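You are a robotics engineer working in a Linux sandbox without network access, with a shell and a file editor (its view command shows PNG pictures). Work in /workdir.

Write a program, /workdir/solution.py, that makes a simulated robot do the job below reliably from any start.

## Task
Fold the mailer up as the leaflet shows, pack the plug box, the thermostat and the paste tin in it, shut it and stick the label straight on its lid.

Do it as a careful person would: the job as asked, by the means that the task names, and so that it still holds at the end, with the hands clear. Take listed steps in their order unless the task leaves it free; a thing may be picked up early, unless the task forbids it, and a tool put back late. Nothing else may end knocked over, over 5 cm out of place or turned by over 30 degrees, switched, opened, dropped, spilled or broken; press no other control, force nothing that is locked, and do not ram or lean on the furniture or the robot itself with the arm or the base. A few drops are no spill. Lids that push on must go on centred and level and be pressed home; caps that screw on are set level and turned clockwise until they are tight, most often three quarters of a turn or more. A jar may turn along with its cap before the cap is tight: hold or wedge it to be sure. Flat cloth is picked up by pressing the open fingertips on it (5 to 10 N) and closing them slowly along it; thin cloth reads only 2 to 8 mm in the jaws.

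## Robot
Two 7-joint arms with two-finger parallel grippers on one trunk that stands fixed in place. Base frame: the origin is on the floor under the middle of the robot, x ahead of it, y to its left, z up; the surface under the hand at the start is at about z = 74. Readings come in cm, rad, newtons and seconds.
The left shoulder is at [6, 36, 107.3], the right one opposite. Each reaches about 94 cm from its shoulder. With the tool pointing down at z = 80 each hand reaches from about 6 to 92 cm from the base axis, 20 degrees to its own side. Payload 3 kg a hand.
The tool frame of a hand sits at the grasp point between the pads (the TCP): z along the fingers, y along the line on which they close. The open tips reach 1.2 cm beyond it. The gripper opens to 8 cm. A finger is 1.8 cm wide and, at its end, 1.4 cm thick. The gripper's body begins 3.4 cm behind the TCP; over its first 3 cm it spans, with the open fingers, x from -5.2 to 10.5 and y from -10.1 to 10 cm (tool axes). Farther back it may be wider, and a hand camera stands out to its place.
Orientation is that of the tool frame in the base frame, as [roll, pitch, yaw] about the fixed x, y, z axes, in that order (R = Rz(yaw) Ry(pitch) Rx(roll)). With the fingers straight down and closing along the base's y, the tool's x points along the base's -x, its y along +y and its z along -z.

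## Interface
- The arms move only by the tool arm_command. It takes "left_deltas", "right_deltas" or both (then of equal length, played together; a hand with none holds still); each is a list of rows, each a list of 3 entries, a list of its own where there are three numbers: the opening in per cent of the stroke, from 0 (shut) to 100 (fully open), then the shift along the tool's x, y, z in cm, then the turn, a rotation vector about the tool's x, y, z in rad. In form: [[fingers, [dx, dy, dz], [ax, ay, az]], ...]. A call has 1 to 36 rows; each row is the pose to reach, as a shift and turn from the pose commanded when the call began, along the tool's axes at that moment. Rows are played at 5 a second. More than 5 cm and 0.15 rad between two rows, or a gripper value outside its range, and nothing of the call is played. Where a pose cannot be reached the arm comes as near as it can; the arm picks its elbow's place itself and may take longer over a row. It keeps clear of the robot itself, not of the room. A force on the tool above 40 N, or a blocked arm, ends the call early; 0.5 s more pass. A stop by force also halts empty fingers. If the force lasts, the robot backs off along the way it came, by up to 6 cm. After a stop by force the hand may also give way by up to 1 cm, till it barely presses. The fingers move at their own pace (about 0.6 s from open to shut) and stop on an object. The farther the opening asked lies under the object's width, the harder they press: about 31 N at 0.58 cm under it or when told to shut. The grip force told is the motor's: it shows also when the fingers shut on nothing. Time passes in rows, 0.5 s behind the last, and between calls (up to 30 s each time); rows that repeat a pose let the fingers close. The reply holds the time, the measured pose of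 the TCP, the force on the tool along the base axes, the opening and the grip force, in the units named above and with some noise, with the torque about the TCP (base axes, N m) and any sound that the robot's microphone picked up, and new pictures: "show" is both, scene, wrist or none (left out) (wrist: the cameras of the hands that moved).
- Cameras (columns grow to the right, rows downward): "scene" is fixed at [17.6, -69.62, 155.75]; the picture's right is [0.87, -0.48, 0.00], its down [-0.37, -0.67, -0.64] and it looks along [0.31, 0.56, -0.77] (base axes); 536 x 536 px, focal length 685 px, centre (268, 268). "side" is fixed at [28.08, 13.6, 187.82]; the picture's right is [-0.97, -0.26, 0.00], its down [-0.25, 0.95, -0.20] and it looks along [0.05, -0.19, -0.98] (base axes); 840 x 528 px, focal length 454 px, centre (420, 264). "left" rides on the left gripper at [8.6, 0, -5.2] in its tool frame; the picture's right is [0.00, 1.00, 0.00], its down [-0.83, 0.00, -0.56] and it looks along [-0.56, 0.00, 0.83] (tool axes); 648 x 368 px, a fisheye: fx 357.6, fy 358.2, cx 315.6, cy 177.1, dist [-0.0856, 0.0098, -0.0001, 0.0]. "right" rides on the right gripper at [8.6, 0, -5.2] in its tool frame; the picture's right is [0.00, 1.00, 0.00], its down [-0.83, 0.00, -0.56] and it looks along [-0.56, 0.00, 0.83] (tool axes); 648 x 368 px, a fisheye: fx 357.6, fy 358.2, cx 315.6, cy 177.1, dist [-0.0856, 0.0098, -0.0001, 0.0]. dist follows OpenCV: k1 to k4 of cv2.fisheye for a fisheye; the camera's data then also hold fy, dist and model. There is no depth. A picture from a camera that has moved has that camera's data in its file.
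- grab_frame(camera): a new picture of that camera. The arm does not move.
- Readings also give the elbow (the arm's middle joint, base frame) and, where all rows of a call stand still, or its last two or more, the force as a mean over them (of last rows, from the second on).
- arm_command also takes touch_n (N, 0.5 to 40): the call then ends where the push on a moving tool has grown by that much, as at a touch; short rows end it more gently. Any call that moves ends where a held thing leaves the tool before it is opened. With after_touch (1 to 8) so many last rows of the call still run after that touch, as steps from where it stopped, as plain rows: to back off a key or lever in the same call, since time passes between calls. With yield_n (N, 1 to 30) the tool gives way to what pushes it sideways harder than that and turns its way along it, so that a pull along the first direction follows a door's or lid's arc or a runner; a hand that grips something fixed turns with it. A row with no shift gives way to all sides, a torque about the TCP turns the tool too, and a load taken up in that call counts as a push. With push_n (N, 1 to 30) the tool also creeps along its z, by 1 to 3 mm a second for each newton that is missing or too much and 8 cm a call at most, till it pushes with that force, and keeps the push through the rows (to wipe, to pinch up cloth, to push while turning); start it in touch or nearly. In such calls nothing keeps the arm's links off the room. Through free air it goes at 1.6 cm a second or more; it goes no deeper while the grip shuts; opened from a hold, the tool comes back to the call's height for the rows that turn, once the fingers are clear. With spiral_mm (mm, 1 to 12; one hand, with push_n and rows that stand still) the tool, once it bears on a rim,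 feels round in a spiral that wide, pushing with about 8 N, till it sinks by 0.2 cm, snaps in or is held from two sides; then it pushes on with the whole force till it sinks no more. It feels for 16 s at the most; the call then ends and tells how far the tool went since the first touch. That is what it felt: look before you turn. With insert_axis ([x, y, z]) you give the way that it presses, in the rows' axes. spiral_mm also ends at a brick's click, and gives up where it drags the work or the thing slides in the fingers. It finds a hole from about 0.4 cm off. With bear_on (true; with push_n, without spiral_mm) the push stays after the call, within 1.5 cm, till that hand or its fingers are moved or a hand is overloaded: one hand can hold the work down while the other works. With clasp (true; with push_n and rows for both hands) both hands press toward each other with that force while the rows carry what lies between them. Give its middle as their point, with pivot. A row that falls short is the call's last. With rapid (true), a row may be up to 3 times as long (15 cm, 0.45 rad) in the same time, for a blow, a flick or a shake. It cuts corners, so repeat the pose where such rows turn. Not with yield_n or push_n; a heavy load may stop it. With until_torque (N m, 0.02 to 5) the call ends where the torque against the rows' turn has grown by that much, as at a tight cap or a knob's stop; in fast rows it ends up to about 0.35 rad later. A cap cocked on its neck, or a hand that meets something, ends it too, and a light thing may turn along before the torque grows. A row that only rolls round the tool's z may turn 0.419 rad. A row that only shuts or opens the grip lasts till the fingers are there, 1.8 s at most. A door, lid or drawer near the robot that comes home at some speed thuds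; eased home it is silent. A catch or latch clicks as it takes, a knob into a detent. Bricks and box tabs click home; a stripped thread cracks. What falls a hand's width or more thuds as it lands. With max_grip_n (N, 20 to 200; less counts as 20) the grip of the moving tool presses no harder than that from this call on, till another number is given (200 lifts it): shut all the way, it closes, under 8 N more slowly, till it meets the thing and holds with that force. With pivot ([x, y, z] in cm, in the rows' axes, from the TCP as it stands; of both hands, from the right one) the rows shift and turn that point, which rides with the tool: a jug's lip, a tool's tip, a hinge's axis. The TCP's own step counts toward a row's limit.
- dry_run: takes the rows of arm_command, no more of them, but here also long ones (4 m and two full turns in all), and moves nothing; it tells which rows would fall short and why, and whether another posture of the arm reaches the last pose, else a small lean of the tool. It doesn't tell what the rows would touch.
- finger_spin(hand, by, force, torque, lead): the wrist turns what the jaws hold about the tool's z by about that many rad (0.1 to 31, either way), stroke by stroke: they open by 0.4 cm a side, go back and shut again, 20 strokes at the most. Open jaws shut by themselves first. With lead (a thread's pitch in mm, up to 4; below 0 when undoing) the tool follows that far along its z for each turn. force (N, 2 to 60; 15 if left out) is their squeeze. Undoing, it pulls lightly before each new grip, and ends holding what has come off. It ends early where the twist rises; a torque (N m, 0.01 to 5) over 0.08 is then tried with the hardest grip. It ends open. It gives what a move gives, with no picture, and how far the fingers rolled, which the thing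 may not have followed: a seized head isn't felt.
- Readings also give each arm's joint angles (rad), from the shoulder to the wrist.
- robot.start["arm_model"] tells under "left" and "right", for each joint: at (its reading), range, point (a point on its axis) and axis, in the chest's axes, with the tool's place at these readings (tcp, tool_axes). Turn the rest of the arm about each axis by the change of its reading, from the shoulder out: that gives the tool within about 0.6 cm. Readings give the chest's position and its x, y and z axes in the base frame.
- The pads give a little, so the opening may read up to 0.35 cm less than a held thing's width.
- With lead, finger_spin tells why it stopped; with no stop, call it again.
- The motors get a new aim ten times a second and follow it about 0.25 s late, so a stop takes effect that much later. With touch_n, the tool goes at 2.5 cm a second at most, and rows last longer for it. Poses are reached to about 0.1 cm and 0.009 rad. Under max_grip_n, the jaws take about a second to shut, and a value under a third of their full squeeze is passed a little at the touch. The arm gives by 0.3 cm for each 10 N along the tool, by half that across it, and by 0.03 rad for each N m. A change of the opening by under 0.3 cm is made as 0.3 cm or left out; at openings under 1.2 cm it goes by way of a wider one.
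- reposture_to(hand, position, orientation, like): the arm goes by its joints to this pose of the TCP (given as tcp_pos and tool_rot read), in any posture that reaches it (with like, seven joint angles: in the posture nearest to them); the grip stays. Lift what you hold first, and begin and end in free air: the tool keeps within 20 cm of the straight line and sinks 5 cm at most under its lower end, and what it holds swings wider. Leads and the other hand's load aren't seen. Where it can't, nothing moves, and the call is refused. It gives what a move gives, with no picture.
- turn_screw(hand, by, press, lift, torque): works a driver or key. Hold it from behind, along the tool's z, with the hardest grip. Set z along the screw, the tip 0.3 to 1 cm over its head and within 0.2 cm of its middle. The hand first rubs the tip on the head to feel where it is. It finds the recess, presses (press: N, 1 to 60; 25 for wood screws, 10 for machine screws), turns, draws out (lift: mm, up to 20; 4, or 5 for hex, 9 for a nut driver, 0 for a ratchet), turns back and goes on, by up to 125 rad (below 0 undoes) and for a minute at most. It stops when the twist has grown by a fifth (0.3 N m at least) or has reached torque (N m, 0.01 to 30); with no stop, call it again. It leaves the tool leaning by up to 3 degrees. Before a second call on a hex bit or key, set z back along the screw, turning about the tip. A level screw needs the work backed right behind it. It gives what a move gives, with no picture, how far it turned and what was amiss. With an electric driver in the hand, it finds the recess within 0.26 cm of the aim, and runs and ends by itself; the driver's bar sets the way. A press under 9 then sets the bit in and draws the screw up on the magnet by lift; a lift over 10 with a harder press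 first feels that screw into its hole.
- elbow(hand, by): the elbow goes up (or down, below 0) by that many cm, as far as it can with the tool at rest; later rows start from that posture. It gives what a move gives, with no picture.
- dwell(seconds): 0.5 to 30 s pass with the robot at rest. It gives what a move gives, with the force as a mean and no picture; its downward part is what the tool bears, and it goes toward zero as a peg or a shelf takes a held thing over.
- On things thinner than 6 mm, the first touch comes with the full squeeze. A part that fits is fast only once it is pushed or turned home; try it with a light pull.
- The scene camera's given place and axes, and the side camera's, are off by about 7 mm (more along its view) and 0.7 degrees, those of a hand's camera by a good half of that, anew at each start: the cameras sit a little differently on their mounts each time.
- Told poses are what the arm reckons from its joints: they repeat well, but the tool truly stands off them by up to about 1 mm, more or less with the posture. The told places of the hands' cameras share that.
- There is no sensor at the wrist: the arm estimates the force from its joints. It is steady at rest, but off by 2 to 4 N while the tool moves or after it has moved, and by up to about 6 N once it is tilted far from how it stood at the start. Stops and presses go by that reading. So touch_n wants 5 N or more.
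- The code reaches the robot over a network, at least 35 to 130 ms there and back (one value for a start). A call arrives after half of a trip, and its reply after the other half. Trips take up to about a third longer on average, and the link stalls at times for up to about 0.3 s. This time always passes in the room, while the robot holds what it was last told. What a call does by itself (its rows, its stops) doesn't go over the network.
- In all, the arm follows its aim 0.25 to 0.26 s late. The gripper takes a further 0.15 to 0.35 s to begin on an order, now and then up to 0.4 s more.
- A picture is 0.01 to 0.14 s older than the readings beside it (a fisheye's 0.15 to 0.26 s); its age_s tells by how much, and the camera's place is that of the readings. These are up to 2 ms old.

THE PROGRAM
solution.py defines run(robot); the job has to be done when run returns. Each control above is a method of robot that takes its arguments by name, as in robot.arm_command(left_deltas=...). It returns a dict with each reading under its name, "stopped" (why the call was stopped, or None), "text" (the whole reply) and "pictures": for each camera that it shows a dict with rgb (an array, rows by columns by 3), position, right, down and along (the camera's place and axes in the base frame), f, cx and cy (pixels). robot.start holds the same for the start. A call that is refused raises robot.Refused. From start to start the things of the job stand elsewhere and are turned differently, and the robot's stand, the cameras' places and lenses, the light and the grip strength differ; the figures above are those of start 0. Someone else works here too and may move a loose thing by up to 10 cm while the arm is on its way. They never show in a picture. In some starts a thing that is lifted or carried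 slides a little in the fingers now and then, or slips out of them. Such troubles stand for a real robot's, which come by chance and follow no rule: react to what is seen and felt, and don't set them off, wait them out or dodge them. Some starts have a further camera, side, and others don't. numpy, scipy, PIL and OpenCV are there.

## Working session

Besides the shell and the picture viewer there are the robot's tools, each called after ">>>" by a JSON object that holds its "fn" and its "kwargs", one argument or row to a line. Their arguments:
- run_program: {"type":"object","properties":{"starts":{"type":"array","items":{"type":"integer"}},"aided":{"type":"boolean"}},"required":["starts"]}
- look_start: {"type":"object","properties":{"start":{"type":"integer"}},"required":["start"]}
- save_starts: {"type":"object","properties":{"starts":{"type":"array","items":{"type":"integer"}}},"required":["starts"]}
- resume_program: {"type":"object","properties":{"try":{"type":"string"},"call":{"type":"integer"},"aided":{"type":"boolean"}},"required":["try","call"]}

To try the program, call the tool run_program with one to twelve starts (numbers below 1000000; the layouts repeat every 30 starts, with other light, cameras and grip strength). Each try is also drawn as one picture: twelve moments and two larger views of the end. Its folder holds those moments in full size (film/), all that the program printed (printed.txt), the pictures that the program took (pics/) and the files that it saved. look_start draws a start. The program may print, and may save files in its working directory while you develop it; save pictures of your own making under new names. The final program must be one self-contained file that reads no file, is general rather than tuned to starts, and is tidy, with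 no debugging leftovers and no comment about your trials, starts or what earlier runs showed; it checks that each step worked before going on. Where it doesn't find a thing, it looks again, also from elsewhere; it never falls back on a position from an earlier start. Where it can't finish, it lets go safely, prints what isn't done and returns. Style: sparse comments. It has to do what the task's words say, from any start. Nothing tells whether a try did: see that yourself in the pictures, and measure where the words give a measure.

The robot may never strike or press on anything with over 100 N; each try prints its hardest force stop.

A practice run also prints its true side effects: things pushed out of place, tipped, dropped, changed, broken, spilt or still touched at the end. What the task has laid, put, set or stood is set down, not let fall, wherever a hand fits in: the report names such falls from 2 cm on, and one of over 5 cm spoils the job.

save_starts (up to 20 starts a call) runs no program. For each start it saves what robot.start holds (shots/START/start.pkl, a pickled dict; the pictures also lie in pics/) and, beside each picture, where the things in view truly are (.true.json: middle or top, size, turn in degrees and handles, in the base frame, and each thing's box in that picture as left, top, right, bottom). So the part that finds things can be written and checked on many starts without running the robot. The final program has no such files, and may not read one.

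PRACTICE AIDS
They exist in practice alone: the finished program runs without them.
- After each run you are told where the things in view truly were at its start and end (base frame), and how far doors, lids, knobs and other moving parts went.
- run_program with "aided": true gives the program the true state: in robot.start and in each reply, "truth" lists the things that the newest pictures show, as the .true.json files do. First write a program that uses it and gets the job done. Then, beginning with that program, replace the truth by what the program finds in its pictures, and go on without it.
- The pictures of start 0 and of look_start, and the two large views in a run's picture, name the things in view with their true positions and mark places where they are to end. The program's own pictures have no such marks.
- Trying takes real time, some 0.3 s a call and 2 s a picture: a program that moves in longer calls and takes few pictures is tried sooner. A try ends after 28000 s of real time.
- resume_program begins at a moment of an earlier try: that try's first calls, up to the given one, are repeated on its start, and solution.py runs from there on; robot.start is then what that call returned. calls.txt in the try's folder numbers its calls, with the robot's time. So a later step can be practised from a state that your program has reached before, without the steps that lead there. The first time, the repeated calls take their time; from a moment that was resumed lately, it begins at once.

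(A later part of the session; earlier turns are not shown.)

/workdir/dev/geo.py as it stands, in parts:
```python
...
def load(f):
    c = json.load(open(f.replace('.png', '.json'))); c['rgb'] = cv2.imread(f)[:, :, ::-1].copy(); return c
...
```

```bash
cd /workdir && cat src/b_rig.py src/d_job.py && cat dev/aid.py dev/g2.py
```

```text
# ---------------------------------------------------------------- moving

class Stopped(Failed):
    pass


def upright(T):
    """The nearest pose with the fingers straight down."""
    axis = np.cross(T[:3, 2], -EZ)
    if np.linalg.norm(axis) < 1e-4:
        return T.copy()
    return turn(axis, np.degrees(np.arccos(np.clip(-T[2, 2], -1, 1))), T[:3, 3]) @ T


def raised(T, z):
    return shift(0, 0, max(0, z - T[2, 3])) @ T


def back_off(T, d):
    return T @ shift(0, 0, -d)


def dense(start, poses, step=4.0, angle=7.5):
    out = [start]
    for T in poses:
        out += between(out[-1], T, step, angle)
    return out[1:]


class Rig:
    """The robot with absolute poses (4 x 4, base frame) in place of its relative rows."""

    def __init__(self, robot):
        self.robot, self.reply = robot, robot.start
        self.arms = {h: Arm(robot.start, h) for h in HANDS}
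        self.aim = {h: self.pose(h) for h in HANDS}
        self.opening = {h: 100.0 if self.width(h) > 7.5 else 12.5 * self.width(h) for h in HANDS}

    def pose(self, hand):
        T = shift(self.reply[hand + '_tcp_pos'])
        T[:3, :3] = Rotation.from_euler('xyz', self.reply[hand + '_tool_rot']).as_matrix()
        return T

    def joints(self, hand):
        return np.array(self.reply[hand + '_joint angles'])

    def width(self, hand):
        return self.reply[hand + '_grip_width']

    def force(self, hand):
        return np.array(self.reply[hand + '_wrist_force'])

    def picture(self, camera):
        return self.robot.grab_frame(camera=camera)['pictures'][camera]

    def wait(self, seconds):
        self.reply = self.robot.dwell(seconds=seconds)

    def play(self, rows, **options):
        """Plays rows (pose, opening) of one hand or both, in as few calls as may be."""
        count = max(map(len, rows.values()))
        rows = {h: r + r[-1:] * (count - len(r)) for h, r in rows.items()}
        done = 0
        while done < count:
            local = {h: [(inv(self.aim[h]) @ T, g) for T, g in r[done:done + 36]] for h, r in rows.items()}
            n = min(next((i for i, (D, _) in enumerate(r) if i and np.trace(D) < 1.8), len(r)) for r in local.values())
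            deltas = {h + '_deltas': [[float(g), D[:3, 3].tolist(), rotvec(D).tolist()] for D, g in r[:n]]
                      for h, r in local.items()}
            self.reply = self.robot.arm_command(**deltas, **options)
            done += n
            for h, r in rows.items():
                self.aim[h], self.opening[h] = r[done - 1]
            short = next((line for line in self.reply['text'].splitlines() if 'short' in line), None)
            if self.reply['stopped'] or short or 'push_n' in options:
                for h in HANDS if self.reply['stopped'] else rows:
                    self.aim[h] = self.pose(h)
            if self.reply['stopped'] or short:
                raise Stopped(self.reply['stopped'] or short)

    def rows(self, hand, way, step=4.0, angle=7.5):
        """A way is a list of poses or of (pose, opening); the opening changes evenly toward each."""
        out = [(self.aim[hand], self.opening[hand])]
        for goal in way:
            T0, g0 = out[-1]
            T, g = goal if isinstance(goal, tuple) else (goal, g0)
            poses = between(T0, T, step, angle)
            out += [(P, g0 + (g - g0) * (k + 1) / len(poses)) for k, P in enumerate(poses)]
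        return out[1:]

    def go(self, hand, way, step=4.0, angle=7.5, **options):
        self.play({hand: self.rows(hand, way, step, angle)}, **options)

    def touch(self, hand, way, step, force=5):
        """Goes along the way till the hand meets something, and tells whether it did."""
        try:
            self.go(hand, way, step, touch_n=force)
        except Stopped as stop:
            if 'changed by' not in str(stop):
                raise
            return True
        return False

    def push(self, hand, way, force, direction, step=4.0, **options):
        self.go(hand, way, step, push_n=force, insert_axis=(direction @ self.aim[hand][:3, :3]).tolist(), **options)

    def insist(self, action):
        """Repeats a move that a brief jolt has stopped."""
        for _ in range(3):
            try:
                return action()
            except Stopped:
                pass
        return action()

    def grip(self, hand, opening, **options):
        self.play({hand: [(self.aim[hand], opening)] * 3}, **options)

    def settle(self, hand, T, tolerance=0.03):
        """Takes out what the arm's own control leaves of the way to a pose."""
        for _ in range(4):
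            error = T[:3, 3] - self.pose(hand)[:3, 3]
            if np.abs(error).max() < tolerance:
                return
            self.go(hand, [shift(np.clip(0.9 * error, -0.3, 0.3)) @ self.aim[hand]], step=0.15)

    def bear(self, hand, force):
        """Presses straight down, and keeps pressing while the other hand works."""
        self.insist(lambda: self.push(hand, [self.aim[hand]] * 10, force, -EZ, bear_on=True))

    def route(self, hand, way, height, start=None):
        """A way over `height` to the first pose from which the arm can go on through the rest, and its joints."""
        T0, q0 = start or (self.aim[hand], self.joints(hand))
        A, B = upright(raised(T0, height)), upright(raised(way[0], height))
        near = wrap(yaw_of(B) - yaw_of(A))
        for swing in (near, near - 360 * np.sign(near)):
            over = [shift(t * (B[:3, 3] - A[:3, 3])) @ turn(EZ, t * swing, A[:3, 3]) @ A for t in span(0, 1, 0.25)]
            lead = [raised(T0, min(height, T0[2, 3] + 8))] + over + [raised(way[0], min(height, way[0][2, 3] + 8)), way[0]]
            joints = self.arms[hand].follow(dense(T0, lead + list(way[1:]), 8, 15), q0)
            if joints is not None:
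                return lead, joints
        return None

    def travel(self, hand, way, height, opening=None):
        """Goes to the first pose of a way, in a posture that suits the rest of it."""
        found = self.route(hand, way, height)
        if found is None:
            raise Failed(f'the {hand} arm cannot reach there')
        lead = found[0]
        self.go(hand, lead[:1] + [(T, self.opening[hand] if opening is None else opening) for T in lead[1:]], step=4.8)

    def rest(self, hand):
        """Takes a hand up and out of the other's way."""
        self.travel(hand, [tool(vec(42, -42 * SIDE[hand], TABLE + 34), -EZ, -EX)], TABLE + 30)


# ---------------------------------------------------------------- the job

def pinch(x, flip=1, lean=0, depth=5.9):
    """The tool pose that holds the flat front wall by its edge, in the mailer's frame."""
    T = tool(vec(x, -HALF_Y - depth, CARD / 2), EY, flip * EX)
    return turn(EZ, lean, T[:3, 3]) @ T


def front_at(angle):
    return turn(-EX, angle, PANELS['front'][1])


def lifter(x, y, z, lean, flip):
    """Shut fingers, the lower edge of their flat back at this point of a flap's frame."""
    T = tool(vec(x, y, z), vec(0, sin(lean), -cos(lean)), flip * EX)
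    return T @ shift(0, -np.sign(T[1, 1]) * 1.3, -TIP)


def presser(x, y, azimuth):
    """Fingertips on the flat card, the hand leaning over toward its camera."""
    d = vec(cos(azimuth), sin(azimuth), 0)
    return tool(vec(x, y, CARD), -d * sin(20) - EZ * cos(20), d, at=(0.9, 0, TIP))


ITEMS = {'thermostat': (2.2, 5.1), 'paste tin': (1.8, 4.85), 'plug box': (1.7, 4.5)}


class Job:
    def __init__(self, robot):
        self.rig = Rig(robot)
        self.box = np.eye(4)
        self.folds = dict.fromkeys(PANELS, 0.0)

    def hold_down(self, hand, T, force, opening):
        rig = self.rig
        rig.travel(hand, [shift(0, 0, 5) @ T, T], 90, opening)
        rig.go(hand, [shift(0, 0, 0.6) @ T], step=1.5)
        rig.insist(lambda: rig.go(hand, [shift(0, 0, -0.15) @ T], step=0.08))
        rig.bear(hand, force)

    def raise_flap(self, hand, H, length, x, flip):
        """Presses the fingers' back against a flap's edge and takes it up by friction.

        A first low lift leaves the edge off the table, so that the second one holds it higher on the fingers."""
        rig, ahead = self.rig, H[:3, 1]

        def at(y, z, lean=0):
            return H @ lifter(x, y, z, lean, flip)

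        def tip():
            return apply(inv(H) @ rig.pose(hand) @ inv(lifter(0, 0, 0, 0, flip)), (0, 0, 0))[1:]

        def lift(edge, low, first, last, leaning):
            rig.go(hand, [at(edge - 0.6, low + 0.4)], step=0.5)
            rig.go(hand, [at(edge - 0.5, low)], step=0.05)
            if not rig.touch(hand, [at(edge + 0.7, low)], 0.05):
                return None
            rig.push(hand, [at(tip()[0], low - 0.12)], 8, ahead, step=0.04)
            edge, z = tip()
            way = [at(edge + length * (cos(first) - cos(a)), z + length * (sin(a) - sin(first)), leaning * (a - first))
                   for a in span(first, last, 3)[1:]]
            rig.push(hand, way + way[-1:] * 15, 8, ahead)
            self.note(last)
            return edge if (rig.pose(hand)[:3, 3] - way[-1][:3, 3]) @ ahead < 0.6 else None

        edge = -length
        for stage in ((0.02, 0, 27, 0), (0.25, 8, 47, 0.4)):
            for _ in range(6):
                rig.insist(lambda: rig.go(hand, [at(edge - 0.8, tip()[1] + 0.3)], step=0.5))
                try:
                    found = lift(edge, *stage)
                except Stopped:
                    found = None
                    rig.bear(OTHER[hand], 25)
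                if found is not None:
                    edge = found
                    break
            else:
                raise Failed('could not lift the edge of the blank')
        edge += length * cos(8)
        rig.go(hand, [at(edge - 3.5, 4.4, 17), at(edge - 2.0, 5.0, 18)], step=0.4)
        self.note('70')
        rig.wait(3)
        rig.go(hand, [at(edge - 3.5, 4.4, 17), at(-6.5, 4.6, 17), at(-7, 8, 17)], step=1)

    def pick(self, name, hand, height):
        """Takes an item from the table and returns the tool's pose in the item's frame."""
        rig = self.rig
        for _ in range(4):
            item = self.find_item(name)
            G = item @ tool(vec(0, 0, height), -EZ, -EX)
            rig.travel(hand, [back_off(G, 7), G], 90, 100)
            try:
                rig.go(hand, [G], step=0.5, touch_n=12)
                rig.grip(hand, 0)
            except Stopped:
                pass
            if abs(rig.width(hand) - ITEMS[name][1]) < 0.3:
                return inv(item) @ G
            rig.grip(hand, 100)
            rig.go(hand, [back_off(G, 7)])
        raise Failed(f'could not take the {name}')

    def park(self, name, x, y):
        rig = self.rig
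        grasp = self.pick(name, 'left', ITEMS[name][0])
        P = on_table(x, y, 0) @ shift(0, 0, 0.1) @ grasp
        rig.go('left', [back_off(rig.aim['left'], 8), back_off(P, 8), back_off(P, 1)])
        rig.go('left', [P], step=0.3)
        rig.grip('left', 100)
        rig.go('left', [back_off(P, 8)])

    def take_front(self, hand, x, angle, lean=0):
        """Pinches the top of the front wall and brings it to that angle, while the other hand holds the mailer."""
        rig = self.rig
        G = pinch(x, SIDE[hand], lean * SIDE[hand])
        P = self.box @ front_at(angle) @ G
        over = shift(apply(self.box @ front_at(self.folds['front']), G[:3, 3]) - P[:3, 3]) @ P
        rig.travel(hand, [back_off(over, 4), over, P], 90, 60)
        rig.go(hand, [over], step=1)
        rig.go(hand, [(P, 12)], step=0.4)
        rig.grip(hand, 0)
        if not 0.12 < rig.width(hand) < 0.5:
            raise Failed('the front wall is not in the fingers')
        self.holder, self.grasp, self.folds['front'] = hand, G, angle

    def bend_front(self, angle):
        self.rig.go(self.holder, [self.front_pose(a) for a in span(self.folds['front'], angle, 4)])
        self.folds['front'] = angle

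    def front_pose(self, angle, box=None):
        return (self.box if box is None else box) @ front_at(angle) @ self.grasp

    def fold_back(self):
        """Tips the floor right over the back wall, which stays on the table, and brings it down again."""
        rig, hand, other = self.rig, self.holder, OTHER[self.holder]

        def tipped(first, last):
            way = []
            for tip in span(first, last, 4):
                wall = np.interp(tip, (0, 80, 100, 138), (85, 95, 103, 128))
                way.append(self.front_pose(wall - tip, self.box @ turn(-EX, tip, PANELS['back'][1])))
            return way

        P = self.box @ presser(12 * SIDE[other], 11.7, 90)
        self.hold_down(other, P, 15, 0)
        self.note('held', ['back'])
        for a, b in ((0, 30), (30, 60), (60, 98)):
            rig.go(hand, tipped(a, b))
            self.note(b, ['back', 'front'])
        rig.go(other, [back_off(P, 2), shift(12 * SIDE[other] * self.box[:3, 0] + 4 * self.box[:3, 1]) @ back_off(P, 6)], step=2)
        rig.rest(other)
        self.note('alone', ['back', 'front'])
        for a, b in ((98, 120), (120, 138)):
            rig.go(hand, tipped(a, b))
            self.note(b, ['back', 'front'])
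        rig.wait(6)
        rig.go(hand, tipped(138, 70))
        self.note(70, ['back', 'front'])
        rig.go(hand, tipped(70, 0))
        self.note(0, ['back', 'front'])


# ---------------------------------------------------------------- dev aids
np.set_printoptions(suppress=True, precision=2, linewidth=200)
NAMES = {'front': 'front wall', 'back': 'back wall', 'lid': 'lid', 'tuck': 'tuck flap'}
for _s in HANDS:
    NAMES.update({f'{_s} {a}': f'{_s} {b}' for a, b in (('front ear', 'front ear'), ('back ear', 'back ear'), ('wing', 'lid wing'), ('outer', 'outer wall'), ('top', 'wall top'), ('inner', 'inner wall'))})
KNOWN = {}
def truth(rig, cams=('side',), need=()):
    T = {}
    for c in list(cams) + ['scene', 'left', 'right']:
        if c not in cams and 'mailer' in T and all('mailer ' + NAMES.get(n, '') in T or n in T for n in need): break
        for t in rig.robot.grab_frame(camera=c)['truth']: T.setdefault(t['name'], t)
    return T
def true_box(T):
    m = T['mailer']; yaw = m['yaw']; v = 0
    for n in ('front', 'back', 'left outer', 'right outer'):
        t = T.get('mailer ' + NAMES[n])
        if t: v += complex(*t['axis'][:2]) / complex(*PANELS[n][2][:2])
    if v: yaw = np.degrees(np.angle(v))
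    return on_table(*m['centre'][:2], yaw)
def true_folds(T):
    return {n: T['mailer ' + k]['now'] for n, k in NAMES.items() if 'mailer ' + k in T}
def report(rig, tag, need=(), cams=('side',), box=None):
    T = truth(rig, cams, need); B = true_box(T); f = true_folds(T); KNOWN.update(f)
    ab = lambda n: ''.join(w[0] for w in n.split()).upper() if ' ' in n else n
    s = '%s: box %s %.1f z%.2f t%s |' % (tag, B[:2, 3], yaw_of(B), T['mailer']['centre'][2] - 74.15, T['mailer']['tilt'])
    s += ' '.join('%s=%.0f' % (ab(n), a) for n, a in f.items() if abs(a) > 1.5 or n in need)
    for h in HANDS:
        p = apply(inv(B), rig.pose(h)[:3, 3])
        if np.linalg.norm(p) < 33: s += ' | %s %s F%s w%.2f' % (h[0], p, np.round(rig.force(h) @ B[:3, :3]).astype(int), rig.width(h))
    print(s); return B
CAMERA = tool(vec(8.6, 0, -5.2), vec(-.56, 0, .83), EY)
def eye(at, target, down):
    a = unit(np.array(target, float) - at); return tool(np.array(at, float), a, np.cross(down, a)) @ inv(CAMERA)
class Aided(Job):
    def note(self, tag, need=('front',)): return report(self.rig, tag, need)
    def sync(self, tag='sync', need=()):
        self.box = report(self.rig, tag, need); self.folds.update(KNOWN); return self.box
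def insist(f):
    for k in range(5):
        try: return f()
        except Stopped as e: print('insist', str(e)[:60])
def _find_item(self, name):
    t = truth(self.rig, ('side',), [name])[name]
    return on_table(*t['centre'][:2], wrap(t['yaw'], 180) if name == 'plug box' else 0)
Aided.find_item = _find_item
def _regain(self, hand, need=('front',)):
    B = self.sync('resume', need); self.holder = hand; self.grasp = inv(B @ front_at(self.folds['front'])) @ self.rig.pose(hand)
Aided.regain = _regain
import pickle, atexit
LOG = []; _play = Rig.play
def _logged(self, rows, **o):
    q0 = {h: self.joints(h) for h in rows}; T0 = dict(self.aim); _play(self, rows, **o)
    for h in rows: LOG.append((h, T0[h], q0[h], [T for T, g in rows[h]], self.joints(h), self.joints(OTHER[h])))
    pickle.dump(LOG, open('log.pkl', 'wb'))
Rig.play = _logged

def run(robot):
    J = Aided(robot); rig = J.rig; B = J.sync(); x = 2.8; H = B @ shift(0, -HALF_Y, 0)
    rig.travel('right', [H @ lifter(x, -7.1, 4, 0, 1)], 90, 0)
    J.hold_down('left', B @ presser(-2, 3, 120), 25, 100); print(rig.reply['text'][:300], list(rig.reply))
    J.raise_flap('right', H, WALL, x, 1); B = J.sync()
    J.take_front('right', 6.5, 72); J.note('pinch'); print(rig.joints('right'))
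    rig.go('left', [shift(0, 0, 8) @ rig.aim['left']]); rig.rest('left'); J.bend_front(85)
    for h in HANDS: print('offset', h, rig.pose(h)[:3, 3] - rig.aim[h][:3, 3])
    C = on_table(51, 10, -108)
    rig.go('right', [shift(0, 0, .5) @ J.front_pose(85), shift(0, 0, .5) @ J.front_pose(85, C), J.front_pose(85, C)], step=1.5, angle=4); J.box = C; J.note('slid')
    J.fold_back()
```

```bash
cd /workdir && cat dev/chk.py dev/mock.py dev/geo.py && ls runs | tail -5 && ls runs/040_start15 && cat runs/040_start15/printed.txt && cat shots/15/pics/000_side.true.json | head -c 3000
```

```text
"""offline clearance checks in the mailer frame"""
import functools, pickle
exec(open('/workdir/src/a_core.py').read()); exec(open('/workdir/src/b_rig.py').read()); _s = open('/workdir/src/d_job.py').read(); exec(_s[:_s.index('class Job')])
np.set_printoptions(suppress=True, precision=2, linewidth=160)
@functools.lru_cache(None)
def hp(g):
    B = hand_boxes(g); a = np.linspace(0, 2 * np.pi, 24, endpoint=False)
    wrist = np.array([(4.6 * np.cos(t), 4.6 * np.sin(t), -z) for t in a for z in np.arange(10.4, 29.5, 1.5)])
    return box_points(B[:6], .4), np.vstack([box_points(B[6:], .7), wrist])
def panel_dist(P, name, F):
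    Q = apply(inv(F[name]), P); O = PANELS[name][3][:, :2]
    e = np.roll(O, -1, 0) - O; n = np.c_[e[:, 1], -e[:, 0]]; n /= np.linalg.norm(n, axis=1)[:, None]
    n *= np.sign(((O - O.mean(0)) * n).sum(1))[:, None]
    d2 = (Q[:, :2] @ n.T - (O * n).sum(1)).max(1); dz = np.abs(Q[:, 2] - .15) - .15
    return (np.hypot(np.maximum(d2, 0), np.maximum(dz, 0)) + np.minimum(np.maximum(d2, dz), 0)).min()
def clear(T, g, folds, B=np.eye(4)):
    F = {k: B @ v for k, v in panel_frames(folds).items()}; out = []
    for P in hp(round(g)):
        P = apply(T, P); d = {n: panel_dist(P, n, F) for n in PANELS}; d['table'] = P[:, 2].min(); out.append(d)
    return out
def show(tag, T, g, folds, other=None, B=np.eye(4), n=2):
    f, b = clear(T, g, folds, B); low = lambda d: ' '.join('%s %.2f' % (k, d[k]) for k in sorted(d, key=d.get)[:n])
    s = '%-8s fing: %-38s body: %-38s' % (tag, low(f), low(b))
    if other is not None: s += ' hands %.2f' % hands(T, g, *other)
    print(s)
def hands(T, g, T2, g2):
    W = np.array([((-4.2, -4.2, -29), (4.2, 4.2, -10.4))])
    return box_distance(apply(inv(T2) @ T, np.vstack(hp(round(g)))), np.vstack([hand_boxes(g2), W])).min()
START = pickle.load(open('/workdir/shots/15/start.pkl', 'rb'))
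ARMS = {h: Arm(START, h) for h in HANDS}
def reach(h, Ts):
    a = ARMS[h]; T0 = a.forward(a.q0)[0]; best = None
    for mid in (None, 1, -1):
        way = [Ts[0]] if mid is None else [shift(Ts[0][:3, 3] - T0[:3, 3]) @ T0 @ turn(EZ, 100 * mid), Ts[0]]
        P = [T0]
        for T in way: P += between(P[-1], T)
        n = len(P)
        for T in Ts[1:]: P += between(P[-1], T)
        Q = a.follow(P, a.q0)
        if Q is not None: return np.array(Q[n - 1:])
def touch(R, g, folds, name, flat, gap=0.):
    """pose with orientation R whose tip middle is under the flat point of the panel, just touching its outer face"""
    F = panel_frames(folds); P = apply(F[name], vec(*flat, 0)); n = -F[name][:3, 2]; lo, hi = 0., 5.
    for _ in range(9):
        m = (lo + hi) / 2; T = shift(P + n * m) @ R @ shift(0, 0, -.4)
        if panel_dist(apply(T, hp(g)[0]), name, F) > gap: hi = m
        else: lo = m
    return shift(P + n * hi) @ R @ shift(0, 0, -.4), hi
def orient(az, lean, spin):
    """leaning toward azimuth az; spin 0 = camera on top"""
    d = vec(cos(az), sin(az), 0)
    return tool(vec(0, 0, 0), -d * sin(lean) - EZ * cos(lean), -d * cos(lean) + EZ * sin(lean)) @ turn(EZ, spin)
def worst(T, g, folds, target, other=None):
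    f, b = clear(T, g, folds); d = {'f ' + k: v for k, v in f.items() if k not in target}; d.update({'b ' + k: v for k, v in b.items()})
    if other is not None: d['hands'] = hands(T, g, *other) - 1.5
    k = min(d, key=d.get); return d[k], k
def gap(qa, qb):
    A, B = ARMS['left'].balls(qa), ARMS['right'].balls(qb)
    return (np.linalg.norm(A[:, None, :3] - B[None, :, :3], axis=2) - A[:, None, 3] - B[None, :, 3]).min()
def presser(x, y, az, lean):
    d = vec(cos(az), sin(az), 0); return tool(vec(x, y, CARD), -d * sin(lean) - EZ * cos(lean), d, at=(.9, 0, TIP))
"""kinematic stand-in for the robot: python dev/mock.py START [yaw x y]"""
import sys, pickle, json, glob, copy, numpy as np
from scipy.spatial.transform import Rotation
S = {}; exec(open('/workdir/solution.py').read(), S)
class Robot:
    class Refused(Exception): pass
    def __init__(s, n):
        s.start = pickle.load(open(f'/workdir/shots/{n}/start.pkl', 'rb')); s.T = {}
        for f in glob.glob(f'/workdir/shots/{n}/pics/*.true.json'):
            for t in json.load(open(f))['things']: s.T.setdefault(t['name'], t)
        s.T = {k: v for k, v in s.T.items() if 'now' not in v}
        s.arms = {h: S['Arm'](s.start, h) for h in S['HANDS']}; s.r = dict(s.start); s.n = 0; s.t = 0
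        s.q = {h: np.array(s.start[h + '_joint angles']) for h in s.arms}; s.P = {}
        for h in s.arms:
            s.P[h] = S['shift'](s.start[h + '_tcp_pos']); s.P[h][:3, :3] = Rotation.from_euler('xyz', s.start[h + '_tool_rot']).as_matrix()
    def arm_command(s, **a):
        s.n += 1; rows = {h: a[h + '_deltas'] for h in s.arms if h + '_deltas' in a}; P0 = dict(s.P); worst = 99
        for i in range(len(next(iter(rows.values())))):
            s.t += .2
            for h, r in rows.items():
                g, d, w = r[i]; D = S['shift'](d); D[:3, :3] = Rotation.from_rotvec(w).as_matrix(); T = P0[h] @ D
                E = S['inv'](s.P[h]) @ T; assert np.linalg.norm(E[:3, 3]) <= 5 and np.linalg.norm(S['rotvec'](E)) <= .15 and 0 <= g <= 100 and len(r) <= 36
                q = s.arms[h].solve(T, s.q[h])
                if q is None: print('  mock: call', s.n, h, 'unreachable', T[:3, 3], s.q[h])
                else: s.q[h] = q
                s.P[h] = T; s.r[h + "_grip_width"] = max(.3, g * .08)
            A, B = (s.arms[h].balls(s.q[h]) for h in s.arms)
            worst = min(worst, (np.linalg.norm(A[:, None, :3] - B[None, :, :3], axis=2) - A[:, None, 3] - B[None, :, 3]).min(),
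                        S['box_distance'](S['apply'](S['inv'](s.P['left']) @ s.P['right'], S['box_points'](S['hand_boxes'](100)[6:], 2)), S['hand_boxes'](100)[6:]).min())
        if worst < .5: print('  mock: call', s.n, 'arms near %.1f' % worst)
        for h in s.arms:
            s.r[h + '_tcp_pos'] = s.P[h][:3, 3].tolist(); s.r[h + '_tool_rot'] = Rotation.from_matrix(s.P[h][:3, :3]).as_euler('xyz').tolist(); s.r[h + '_joint angles'] = s.q[h].tolist()
        s.r['stopped'] = None; s.r['text'] = ''; return dict(s.r)
    def dwell(s, seconds): s.t += seconds; return dict(s.r)
    def grab_frame(s, camera): return dict(s.r, truth=list(s.T.values()))
r = Robot(int(sys.argv[1]))
if len(sys.argv) > 2: r.T['mailer'].update(yaw=float(sys.argv[2]), centre=[float(sys.argv[3]), float(sys.argv[4]), 74.1])
S['report'] = lambda rig, *a, **k: S['true_box'](r.T)
S['run'](r); print('mock ok', r.n, 'calls', round(r.t), 's')
import json, glob, pickle, numpy as np, cv2
def load(f):
    c = json.load(open(f.replace('.png', '.json'))); c['rgb'] = cv2.imread(f)[:, :, ::-1].copy(); return c
def project(c, P):
    D = np.asarray(P, float) - np.array(c['position'])
    x, y, z = D @ np.array(c['right']), D @ np.array(c['down']), D @ np.array(c['along'])
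    if c.get('model') == 'fisheye':
        r = np.hypot(x, y) + 1e-9; t = np.arctan2(r, z); k = c['dist']
        d = t * (1 + k[0] * t**2 + k[1] * t**4 + k[2] * t**6 + k[3] * t**8)
        return np.stack([c['cx'] + c['f'] * d * x / r, c['cy'] + c['fy'] * d * y / r], -1)
    return np.stack([c['cx'] + c['f'] * x / z, c['cy'] + c['f'] * y / z], -1)
def rect(c, o, u, v, ur, vr, s, grid=1, lab=2):
    """picture of the plane o + a u + b v; a to the right, b up"""
    a = np.arange(ur[0], ur[1], 1 / s); b = np.arange(vr[1], vr[0], -1 / s)
    A, B = np.meshgrid(a, b)
    q = project(c, np.array(o) + A[..., None] * np.array(u) + B[..., None] * np.array(v)).astype(np.float32) - 0.5
    im = cv2.remap(np.ascontiguousarray(c['rgb'][:, :, ::-1]), q[..., 0], q[..., 1], cv2.INTER_CUBIC)
    if grid:
        for x in np.arange(np.ceil(ur[0]), ur[1], grid):
            for y in np.arange(np.ceil(vr[0]), vr[1], grid):
                cv2.circle(im, (int(round((x - ur[0]) * s)), int(round((vr[1] - y) * s))), 1, (0, 255, 255) if (x % 5 or y % 5) else (0, 0, 255), -1)
        for x in np.arange(np.ceil(ur[0]), ur[1], 1):
            if x % lab == 0: cv2.putText(im, '%d' % x, (int((x - ur[0]) * s) - 6, im.shape[0] - 4), 0, .4, (0, 255, 0), 1)
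        for y in np.arange(np.ceil(vr[0]), vr[1], 1):
            if y % lab == 0: cv2.putText(im, '%d' % y, (2, int((vr[1] - y) * s) + 4), 0, .4, (0, 255, 0), 1)
    return im
036_start15
037_start15
038_start15
039_start15
040_start15
calls.txt
film
film.png
log.pkl
pics
printed.txt
solution.py
sync: box [54.  -5.3] -83.1 z-0.05 t0 | | r [  3.94 -13.35  17.15] F[-1 -2  1] w0.00
clock: 67.9
left_tcp_pos: [56.51, -3.3, 75.72]
left_tool_rot: [-3.141, 0.344, 0.646]
left_wrist_force: [-7.8, 2.9, 24.2]
left_mean force: [-7.58, 2.76, 23.17]
left_still pressing with: 25
left_torque: [0.37, 0.13, 0.05]
left_grip_width: 7.98
left_grasp_force: 0.1
left_joint angles: [0.073, 0.932, 0. ['stopped', 'text', 'clock', 'left_tcp_pos', 'left_tool_rot', 'left_wrist_force', 'left_mean force', 'left_still pressing with', 'left_torque', 'left_grip_width', 'left_grasp_force', 'left_joint angles', 'left_elbow', 'right_tcp_pos', 'right_tool_rot', 'right_wrist_force', 'right_mean force', 'right_torque', 'right_grip_width', 'right_grasp_force', 'right_joint angles', 'right_elbow', "left joints allow a turn about the tool's z of", 'chest position', 'chest axes', 'truth', 'pictures']
27: box [54.3 -5.4] -82.5 z-0.05 t0 |front=2 | l [-1.71  2.69  1.7 ] F[ 0 -3 24] w7.98 | r [  2.6  -11.67   4.  ] F[-2 -1  0] w0.00
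27: box [54.4 -5.4] -82.5 z-0.05 t0 |front=27 | l [-1.72  2.64  1.69] F[ 1 -2 25] w7.98 | r [  2.55 -13.2    3.97] F[ 0 -8  0] w0.00
47: box [54.4 -5.4] -82.5 z-0.05 t0 |front=48 | l [-1.74  2.64  1.69] F[ 1 -1 25] w7.98 | r [  2.49 -11.89   4.98] F[ 0 -8  3] w0.00
70: box [54.4 -5.4] -82.5 z-0.05 t0 |front=72 | l [-1.74  2.65  1.69] F[ 1 -1 26] w7.98 | r [ 2.5  -9.56  5.69] F[ 0 -5  1] w0.00
sync: box [54.4 -5.4] -82.5 z-0.05 t0 |front=38 | l [-1.74  2.65  1.69] F[ 1 -1 25] w7.98 | r [  2.49 -14.95   8.68] F[-1 -2  0] w0.00
pinch: box [54.4 -5.4] -82.5 z-0.05 t0 |front=72 | l [-1.73  2.65  1.69] F[ 1 -1 25] w7.98 | r [ 6.52 -7.85  5.59] F[-2 -5  0] w0.28
[ 0.92  0.41 -0.43  2.6  -0.35 -0.13 -0.81]
offset left [ 0.37  0.34 -1.33]
offset right [ 0.22  0.04 -0.11]
slid: box [51.2 10. ] -108.1 z0.05 t1 |front=83 | r [ 6.47 -6.69  5.98] F[ 0 -1  4] w0.28
Traceback (most recent call last):
  File "solution.py", line 625, in run
    J.fold_back()
    ~~~~~~~~~~~^^
  File "solution.py", line 541, in fold_back
    self.hold_down(other, P, 15, 0)
    ~~~~~~~~~~~~~~^^^^^^^^^^^^^^^^^
  File "solution.py", line 432, in hold_down
    rig.go(hand, [shift(0, 0, 0.6) @ T], step=1.5)
    ~~~~~~^^^^^^^^^^^^^^^^^^^^^^^^^^^^^^^^^^^^^^^^
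  File "solution.py", line 331, in go
    self.play({hand: self.rows(hand, way, step, angle)}, **options)
    ~~~~~~~~~^^^^^^^^^^^^^^^^^^^^^^^^^^^^^^^^^^^^^^^^^^^^^^^^^^^^^^
  File "solution.py", line 610, in _logged
    q0 = {h: self.joints(h) for h in rows}; T0 = dict(self.aim); _play(self, rows, **o)
                                                                 ~~~~~^^^^^^^^^^^^^^^^^
  File "solution.py", line 318, in play
    raise Stopped(self.reply['stopped'] or short)
<run_path>.Stopped: stopped in row 3 (left hand): the force on the tool passed its limit at 40 N (the readings are from after the stop); the commanded pose is now the measured one
{"time_s": 0.0, "things": [{"name": "mailer", "centre": [54.0, -5.3, 74.1], "size": [18.6, 12.3, 0.3], "yaw": -83.0, "tilt": 0, "foot_top_z": [74.0, 74.3], "box": [419, 258, 561, 388]}, {"name": "plug box", "centre": [47.8, 32.7, 74.9], "size": [10.5, 4.5, 1.8], "yaw": -22.0, "tilt": 0, "foot_top_z": [74.0, 75.8], "box": [251, 172, 322, 226]}, {"name": "mailer inside", "top": [54.4, -5.3, 74.3], "size": [14.2, 9.6], "yaw": -83.0}, {"name": "thermostat", "centre": [82.0, 23.6, 76.2], "size": [5.2, 5.2, 4.4], "yaw": 160.0, "tilt": 0, "foot_top_z": [74.0, 78.3], "box": [449, 68, 480, 98]}, {"name": "paste tin", "centre": [58.5, 25.8, 75.2], "size": [4.9, 4.9, 2.5], "yaw": 167.0, "tilt": 0, "foot_top_z": [74.0, 76.5], "box": [346, 161, 376, 194]}, {"name": "label", "centre": [64.7, -35.7, 81.5], "size": [7.6, 11.4, 0.0], "yaw": -121.0, "tilt": 0, "foot_top_z": [81.4, 81.6]}, {"name": "label feeder", "centre": [66.9, -37.0, 77.7], "size": [12.0, 11.8, 7.5], "yaw": -121.0, "tilt": 0, "foot_top_z": [74.0, 81.5]}, {"name": "mailer left inner wall", "centre": [51.6, 14.3, 74.1], "handles": [[51.4, 16.7, 74.1]], "moves": "turns",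 "axis": [0.99, 0.12, 0.0], "pivot": [52.0, 11.1, 74.1], "now": 0.0, "shut_open": [90.0, 0.0], "box": [352, 217, 423, 295]}, {"name": "mailer right inner wall", "centre": [56.4, -24.9, 74.1], "handles": [[56.7, -27.3, 74.1]], "moves": "turns", "axis": [-0.99, -0.12, 0.0], "pivot": [56.0, -21.7, 74.1], "now": 0.0, "shut_open": [90.0, 0.0], "box": [560, 349, 606, 434]}, {"name": "mailer right wall top", "centre": [56.0, -21.4, 74.1], "moves": "turns", "axis": [-0.99, -0.12, 0.0], "pivot": [55.9, -21.0, 74.1], "now": 0.0, "shut_open": [90.0, 0.0], "box": [557, 347, 599, 413]}, {"name": "mailer right outer wall", "centre": [55.5, -17.8, 74.1], "moves": "turns", "axis": [-0.99, -0.12, 0.0], "pivot": [55.1, -14.6, 74.1], "now": 0.0, "shut_open": [90.0, 0.0], "box": [519, 322, 597, 413]}, {"name": "mailer right back ear", "centre": [64.6, -15.9, 74.1], "handles": [[64.5, -18.1, 74.1]], "moves": "turns", "axis": [-0.99, -0.12, 0.0], "pivot": [64.5, -13.1, 74.1], "now": 0.0, "shut_open": [90.0, 0.0], "box": [560, 289, 605, 338]}, {"name": "mailer left wall top", "centre": [52.1, 10.8, 74.1], "moves": "turns", "axis": [0.99, 0.12, 0.0], "pivot": [52.1, 10.4, 74.1], "now": 0.0, "shut_open": [90.0, 0.0], "box": [383, 236, 427, 297]}, {"name": "mailer left outer wall", "centre": [52.5, 7.2, 74.1], "moves": "turns", "axis": [0.99, 0.12, 0.0], "pivot": [52.9, 4.0, 74.1], "now": 0.0, "shut_open": [90.0, 0.0], "box": [384, 236, 462, 321]}, {"name": "mailer right front ear", "centre": [46.2, -18.1, 74.1], "handles": [[46.9, -20.2, 74.1]], "moves": "turns", "axis": [-0.99, -0.12, 0.0], "pivot": [45.7, -15.4, 74.1], "now": -0.0, "shut_open": [90.0, 0.0], "box": [496, 388, 547, 434]}, {"name": "mailer right lid wing", "centre": [73.9, -13.6, 74.1], "handles": [[75.4, -15.8, 74.1]], "moves":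 "turns", "axis": [-0.99, -0.12, 0.0], "pivot": [73.3, -11.2, 7
```

View /workdir/start0/pics/000_side.png

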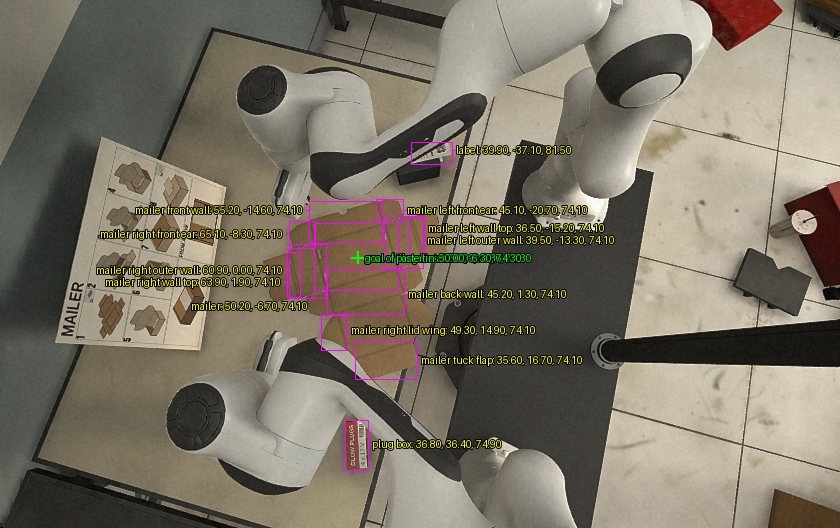

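```bash
cd /workdir && ls pics; cat dev/layouts.py | head -40; python - <<'E'
import json,glob
for n in range(30):
    T={}
    for f in glob.glob(f'shots/{n}/pics/*.true.json'):
        for t in json.load(open(f))['things']: T.setdefault(t['name'],t)
    g=lambda k:(' (%.0f,%.0f,%.0f)'%(*T[k]['centre'][:2],T[k]['yaw']) if k in T else ' -')
    print(n,'M',g('mailer'),'F',g('label feeder'),'L',g('label'),'P',g('plug box'),'T',g('thermostat'),'t',g('paste tin'), 'side' if glob.glob(f'shots/{n}/pics/*side.png') else '')
E
```

```text
a.png
b.png
layouts.png
sheet0.png
sheet1.png
sheet2.png
import json,glob,numpy as np,cv2,pickle
def T(s):
    d={}
    for f in glob.glob(f'/workdir/shots/{s}/pics/*.true.json'):
        for t in json.load(open(f))['things']: d.setdefault(t['name'],t)
    return d
half=[(0,-12.65),(12,-12.4),(14.7,-10.9),(14.7,-6.3),(15.83,-6.15),(22.9,-5.8),(22.9,5.8),(15.83,6.15),(14.7,6.3),(14.7,10.9),(12,12.4),(8.3,12.8),(12,14.5),(13.9,18.3),(13.9,22),(8,24.3),(7.8,29),(6,30.5)]
OUT=np.array(half+[(-x,y) for x,y in half[::-1]])
def R2(a): a=np.radians(a); return np.array([[np.cos(a),-np.sin(a)],[np.sin(a),np.cos(a)]])
if __name__=='__main__':
    ims=[]
    for s in range(30):
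        d=T(s); im=np.full((240,320,3),255,np.uint8); px=lambda P:np.int32(np.c_[160-np.array(P)[:,1]*2.5,240-(np.array(P)[:,0]-10)*2.5])
        for x in range(20,101,20): cv2.line(im,tuple(px([(x,-64)])[0]),tuple(px([(x,64)])[0]),(225,225,225))
        for y in range(-60,61,20): cv2.line(im,tuple(px([(0,y)])[0]),tuple(px([(110,y)])[0]),(225,225,225) if y else (150,150,150))
        m=d['mailer']; cv2.polylines(im,[px(OUT@R2(m['yaw']).T+m['centre'][:2])],True,(0,80,160),2)
        row=f"{s} M {m['centre'][:2]} {m['yaw']:.0f}"
        for n,c in (('plug box',(0,0,255)),('thermostat',(100,100,100)),('paste tin',(0,200,230)),('label feeder',(0,0,0)),('label',(255,0,0))):
            if n in d:
                t=d[n]; a,b=t['size'][:2]; q=np.array([(a,b),(-a,b),(-a,-b),(a,-b)])/2
                cv2.polylines(im,[px(q@R2(t['yaw']).T+t['centre'][:2])],True,c,2)
                if n=='label': row+=f" L {t['centre'][:2]} {t['yaw']:.0f}"
        cv2.putText(im,str(s),(5,20),0,.7,(0,0,0),2); cv2.rectangle(im,(0,0),(319,239),(0,0,0)); ims.append(im); print(row)
    cv2.imwrite('/workdir/pics/layouts.png',np.vstack([np.hstack(ims[i:i+6]) for i in range(0,30,6)]))
0 M  (50,-7,32) F  - L  (40,-37,-61) P  (37,36,-70) T  (54,36,71) t  (62,38,-117) side
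1 M  (48,7,-126) F  - L  (48,-37,-78) P  (43,36,-67) T  (59,42,-114) t  (65,30,-70) side
2 M  (63,12,85) F  (50,-24,-109) L  (48,-24,-109) P  (48,53,-22) T  (52,32,-85) t  (42,34,-35) side
3 M  (53,1,9) F  (50,-29,-81) L  (47,-29,-81) P  (54,43,-24) T  (61,26,38) t  (42,37,-172) side
4 M  (44,-5,-106) F  (64,-30,-75) L  (61,-31,-75) P  (45,38,103) T  (64,22,6) t  (64,37,150) side
5 M  (63,2,-36) F  (66,-24,-103) L  (63,-24,-103) P  (56,39,-107) T  (77,45,88) t  (67,41,62) side
6 M  (52,-1,-69) F  (64,-38,-96) L  (62,-37,-96) P  (51,26,0) T  (58,36,90) t  (71,21,77) side
7 M  (52,-0,-131) F  (50,-33,-105) L  (47,-32,-105) P  (53,24,-5) T  (42,19,-84) t  (76,27,-151) side
8 M  (52,-4,-73) F  (67,-37,-112) L  (64,-36,-112) P  (43,34,-153) T  (40,25,-169) t  (62,30,-59) side
9 M  (59,11,-60) F  (70,-22,-74) L  (68,-23,-74) P  (51,44,-50) T  (75,40,169) t  (61,37,-172) side
10 M  (54,14,-79) F  (71,-19,-87) L  (68,-19,-87) P  (47,46,147) T  (71,54,139) t  (79,30,91) side
11 M  (70,12,127) F  (73,-28,-91) L  (70,-28,-91) P  (54,35,54) T  (46,23,-25) t  (68,43,96) side
12 M  (58,13,-144) F  - L  (60,-27,-106) P  (51,32,-165) T  (62,40,-161) t  (48,50,-31) side
13 M  (59,5,-65) F  (73,-21,-56) L  (71,-23,-56) P  (72,38,78) T  (63,28,-1) t  (52,38,170) side
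14 M  (52,17,-80) F  - L  (48,-24,-126) P  (45,52,-94) T  (54,50,6) t  (67,38,41) side
15 M  (54,-5,-83) F  (67,-37,-121) L  (65,-36,-121) P  (48,33,-22) T  (82,24,160) t  (58,26,167) side
16 M  (51,4,-101) F  (69,-22,-102) L  (66,-22,-102) P  (52,36,155) T  (75,28,159) t  (51,52,101) side
17 M  (65,17,114) F  (56,-19,-99) L  (54,-19,-99) P  (41,37,97) T  (54,48,-62) t  (72,51,118) side
18 M  (56,9,133) F  - L  (69,-35,-52) P  (45,37,-75) T  (72,34,99) t  (54,33,-116) side
19 M  (45,3,-119) F  - L  (54,-38,-71) P  (48,38,-90) T  (44,26,87) t  (57,42,-62) side
20 M  (53,-0,-65) F  (54,-37,-73) L  (51,-37,-73) P  (56,41,-70) T  (38,21,-67) t  (59,30,144) side
21 M  (42,-9,-74) F  (65,-29,-120) L  (63,-28,-120) P  (40,31,45) T  (69,16,-149) t  (56,20,-75) side
22 M  (51,2,-104) F  (76,-24,-106) L  (74,-24,-106) P  (46,24,80) T  (48,39,-35) t  (70,21,-38) side
23 M  (63,8,-148) F  - L  (63,-25,-115) P  (47,30,103) T  (56,30,76) t  (54,41,137) side
24 M  (42,-7,-74) F  (67,-31,-113) L  (64,-30,-113) P  (44,28,-170) T  (56,24,-19) t  (65,31,-150) side
25 M  (71,10,109) F  (64,-36,-110) L  (62,-35,-110) P  (52,39,150) T  (48,26,-43) t  (56,27,-96) side
26 M  (59,1,-4) F  (61,-24,-92) L  (58,-24,-92) P  (50,35,55) T  (47,51,-13) t  (76,41,-151) side
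27 M  (51,-1,-138) F  - L  (43,-37,-97) P  (53,48,-113) T  (44,35,171) t  (70,37,47) side
28 M  (59,15,70) F  - L  (66,-18,-73) P  (48,48,-156) T  (77,51,-78) t  (60,52,-61) side
29 M  (50,12,-78) F  (72,-15,-125) L  (69,-14,-125) P  (49,54,-129) T  (64,46,93) t  (65,38,115) side
```

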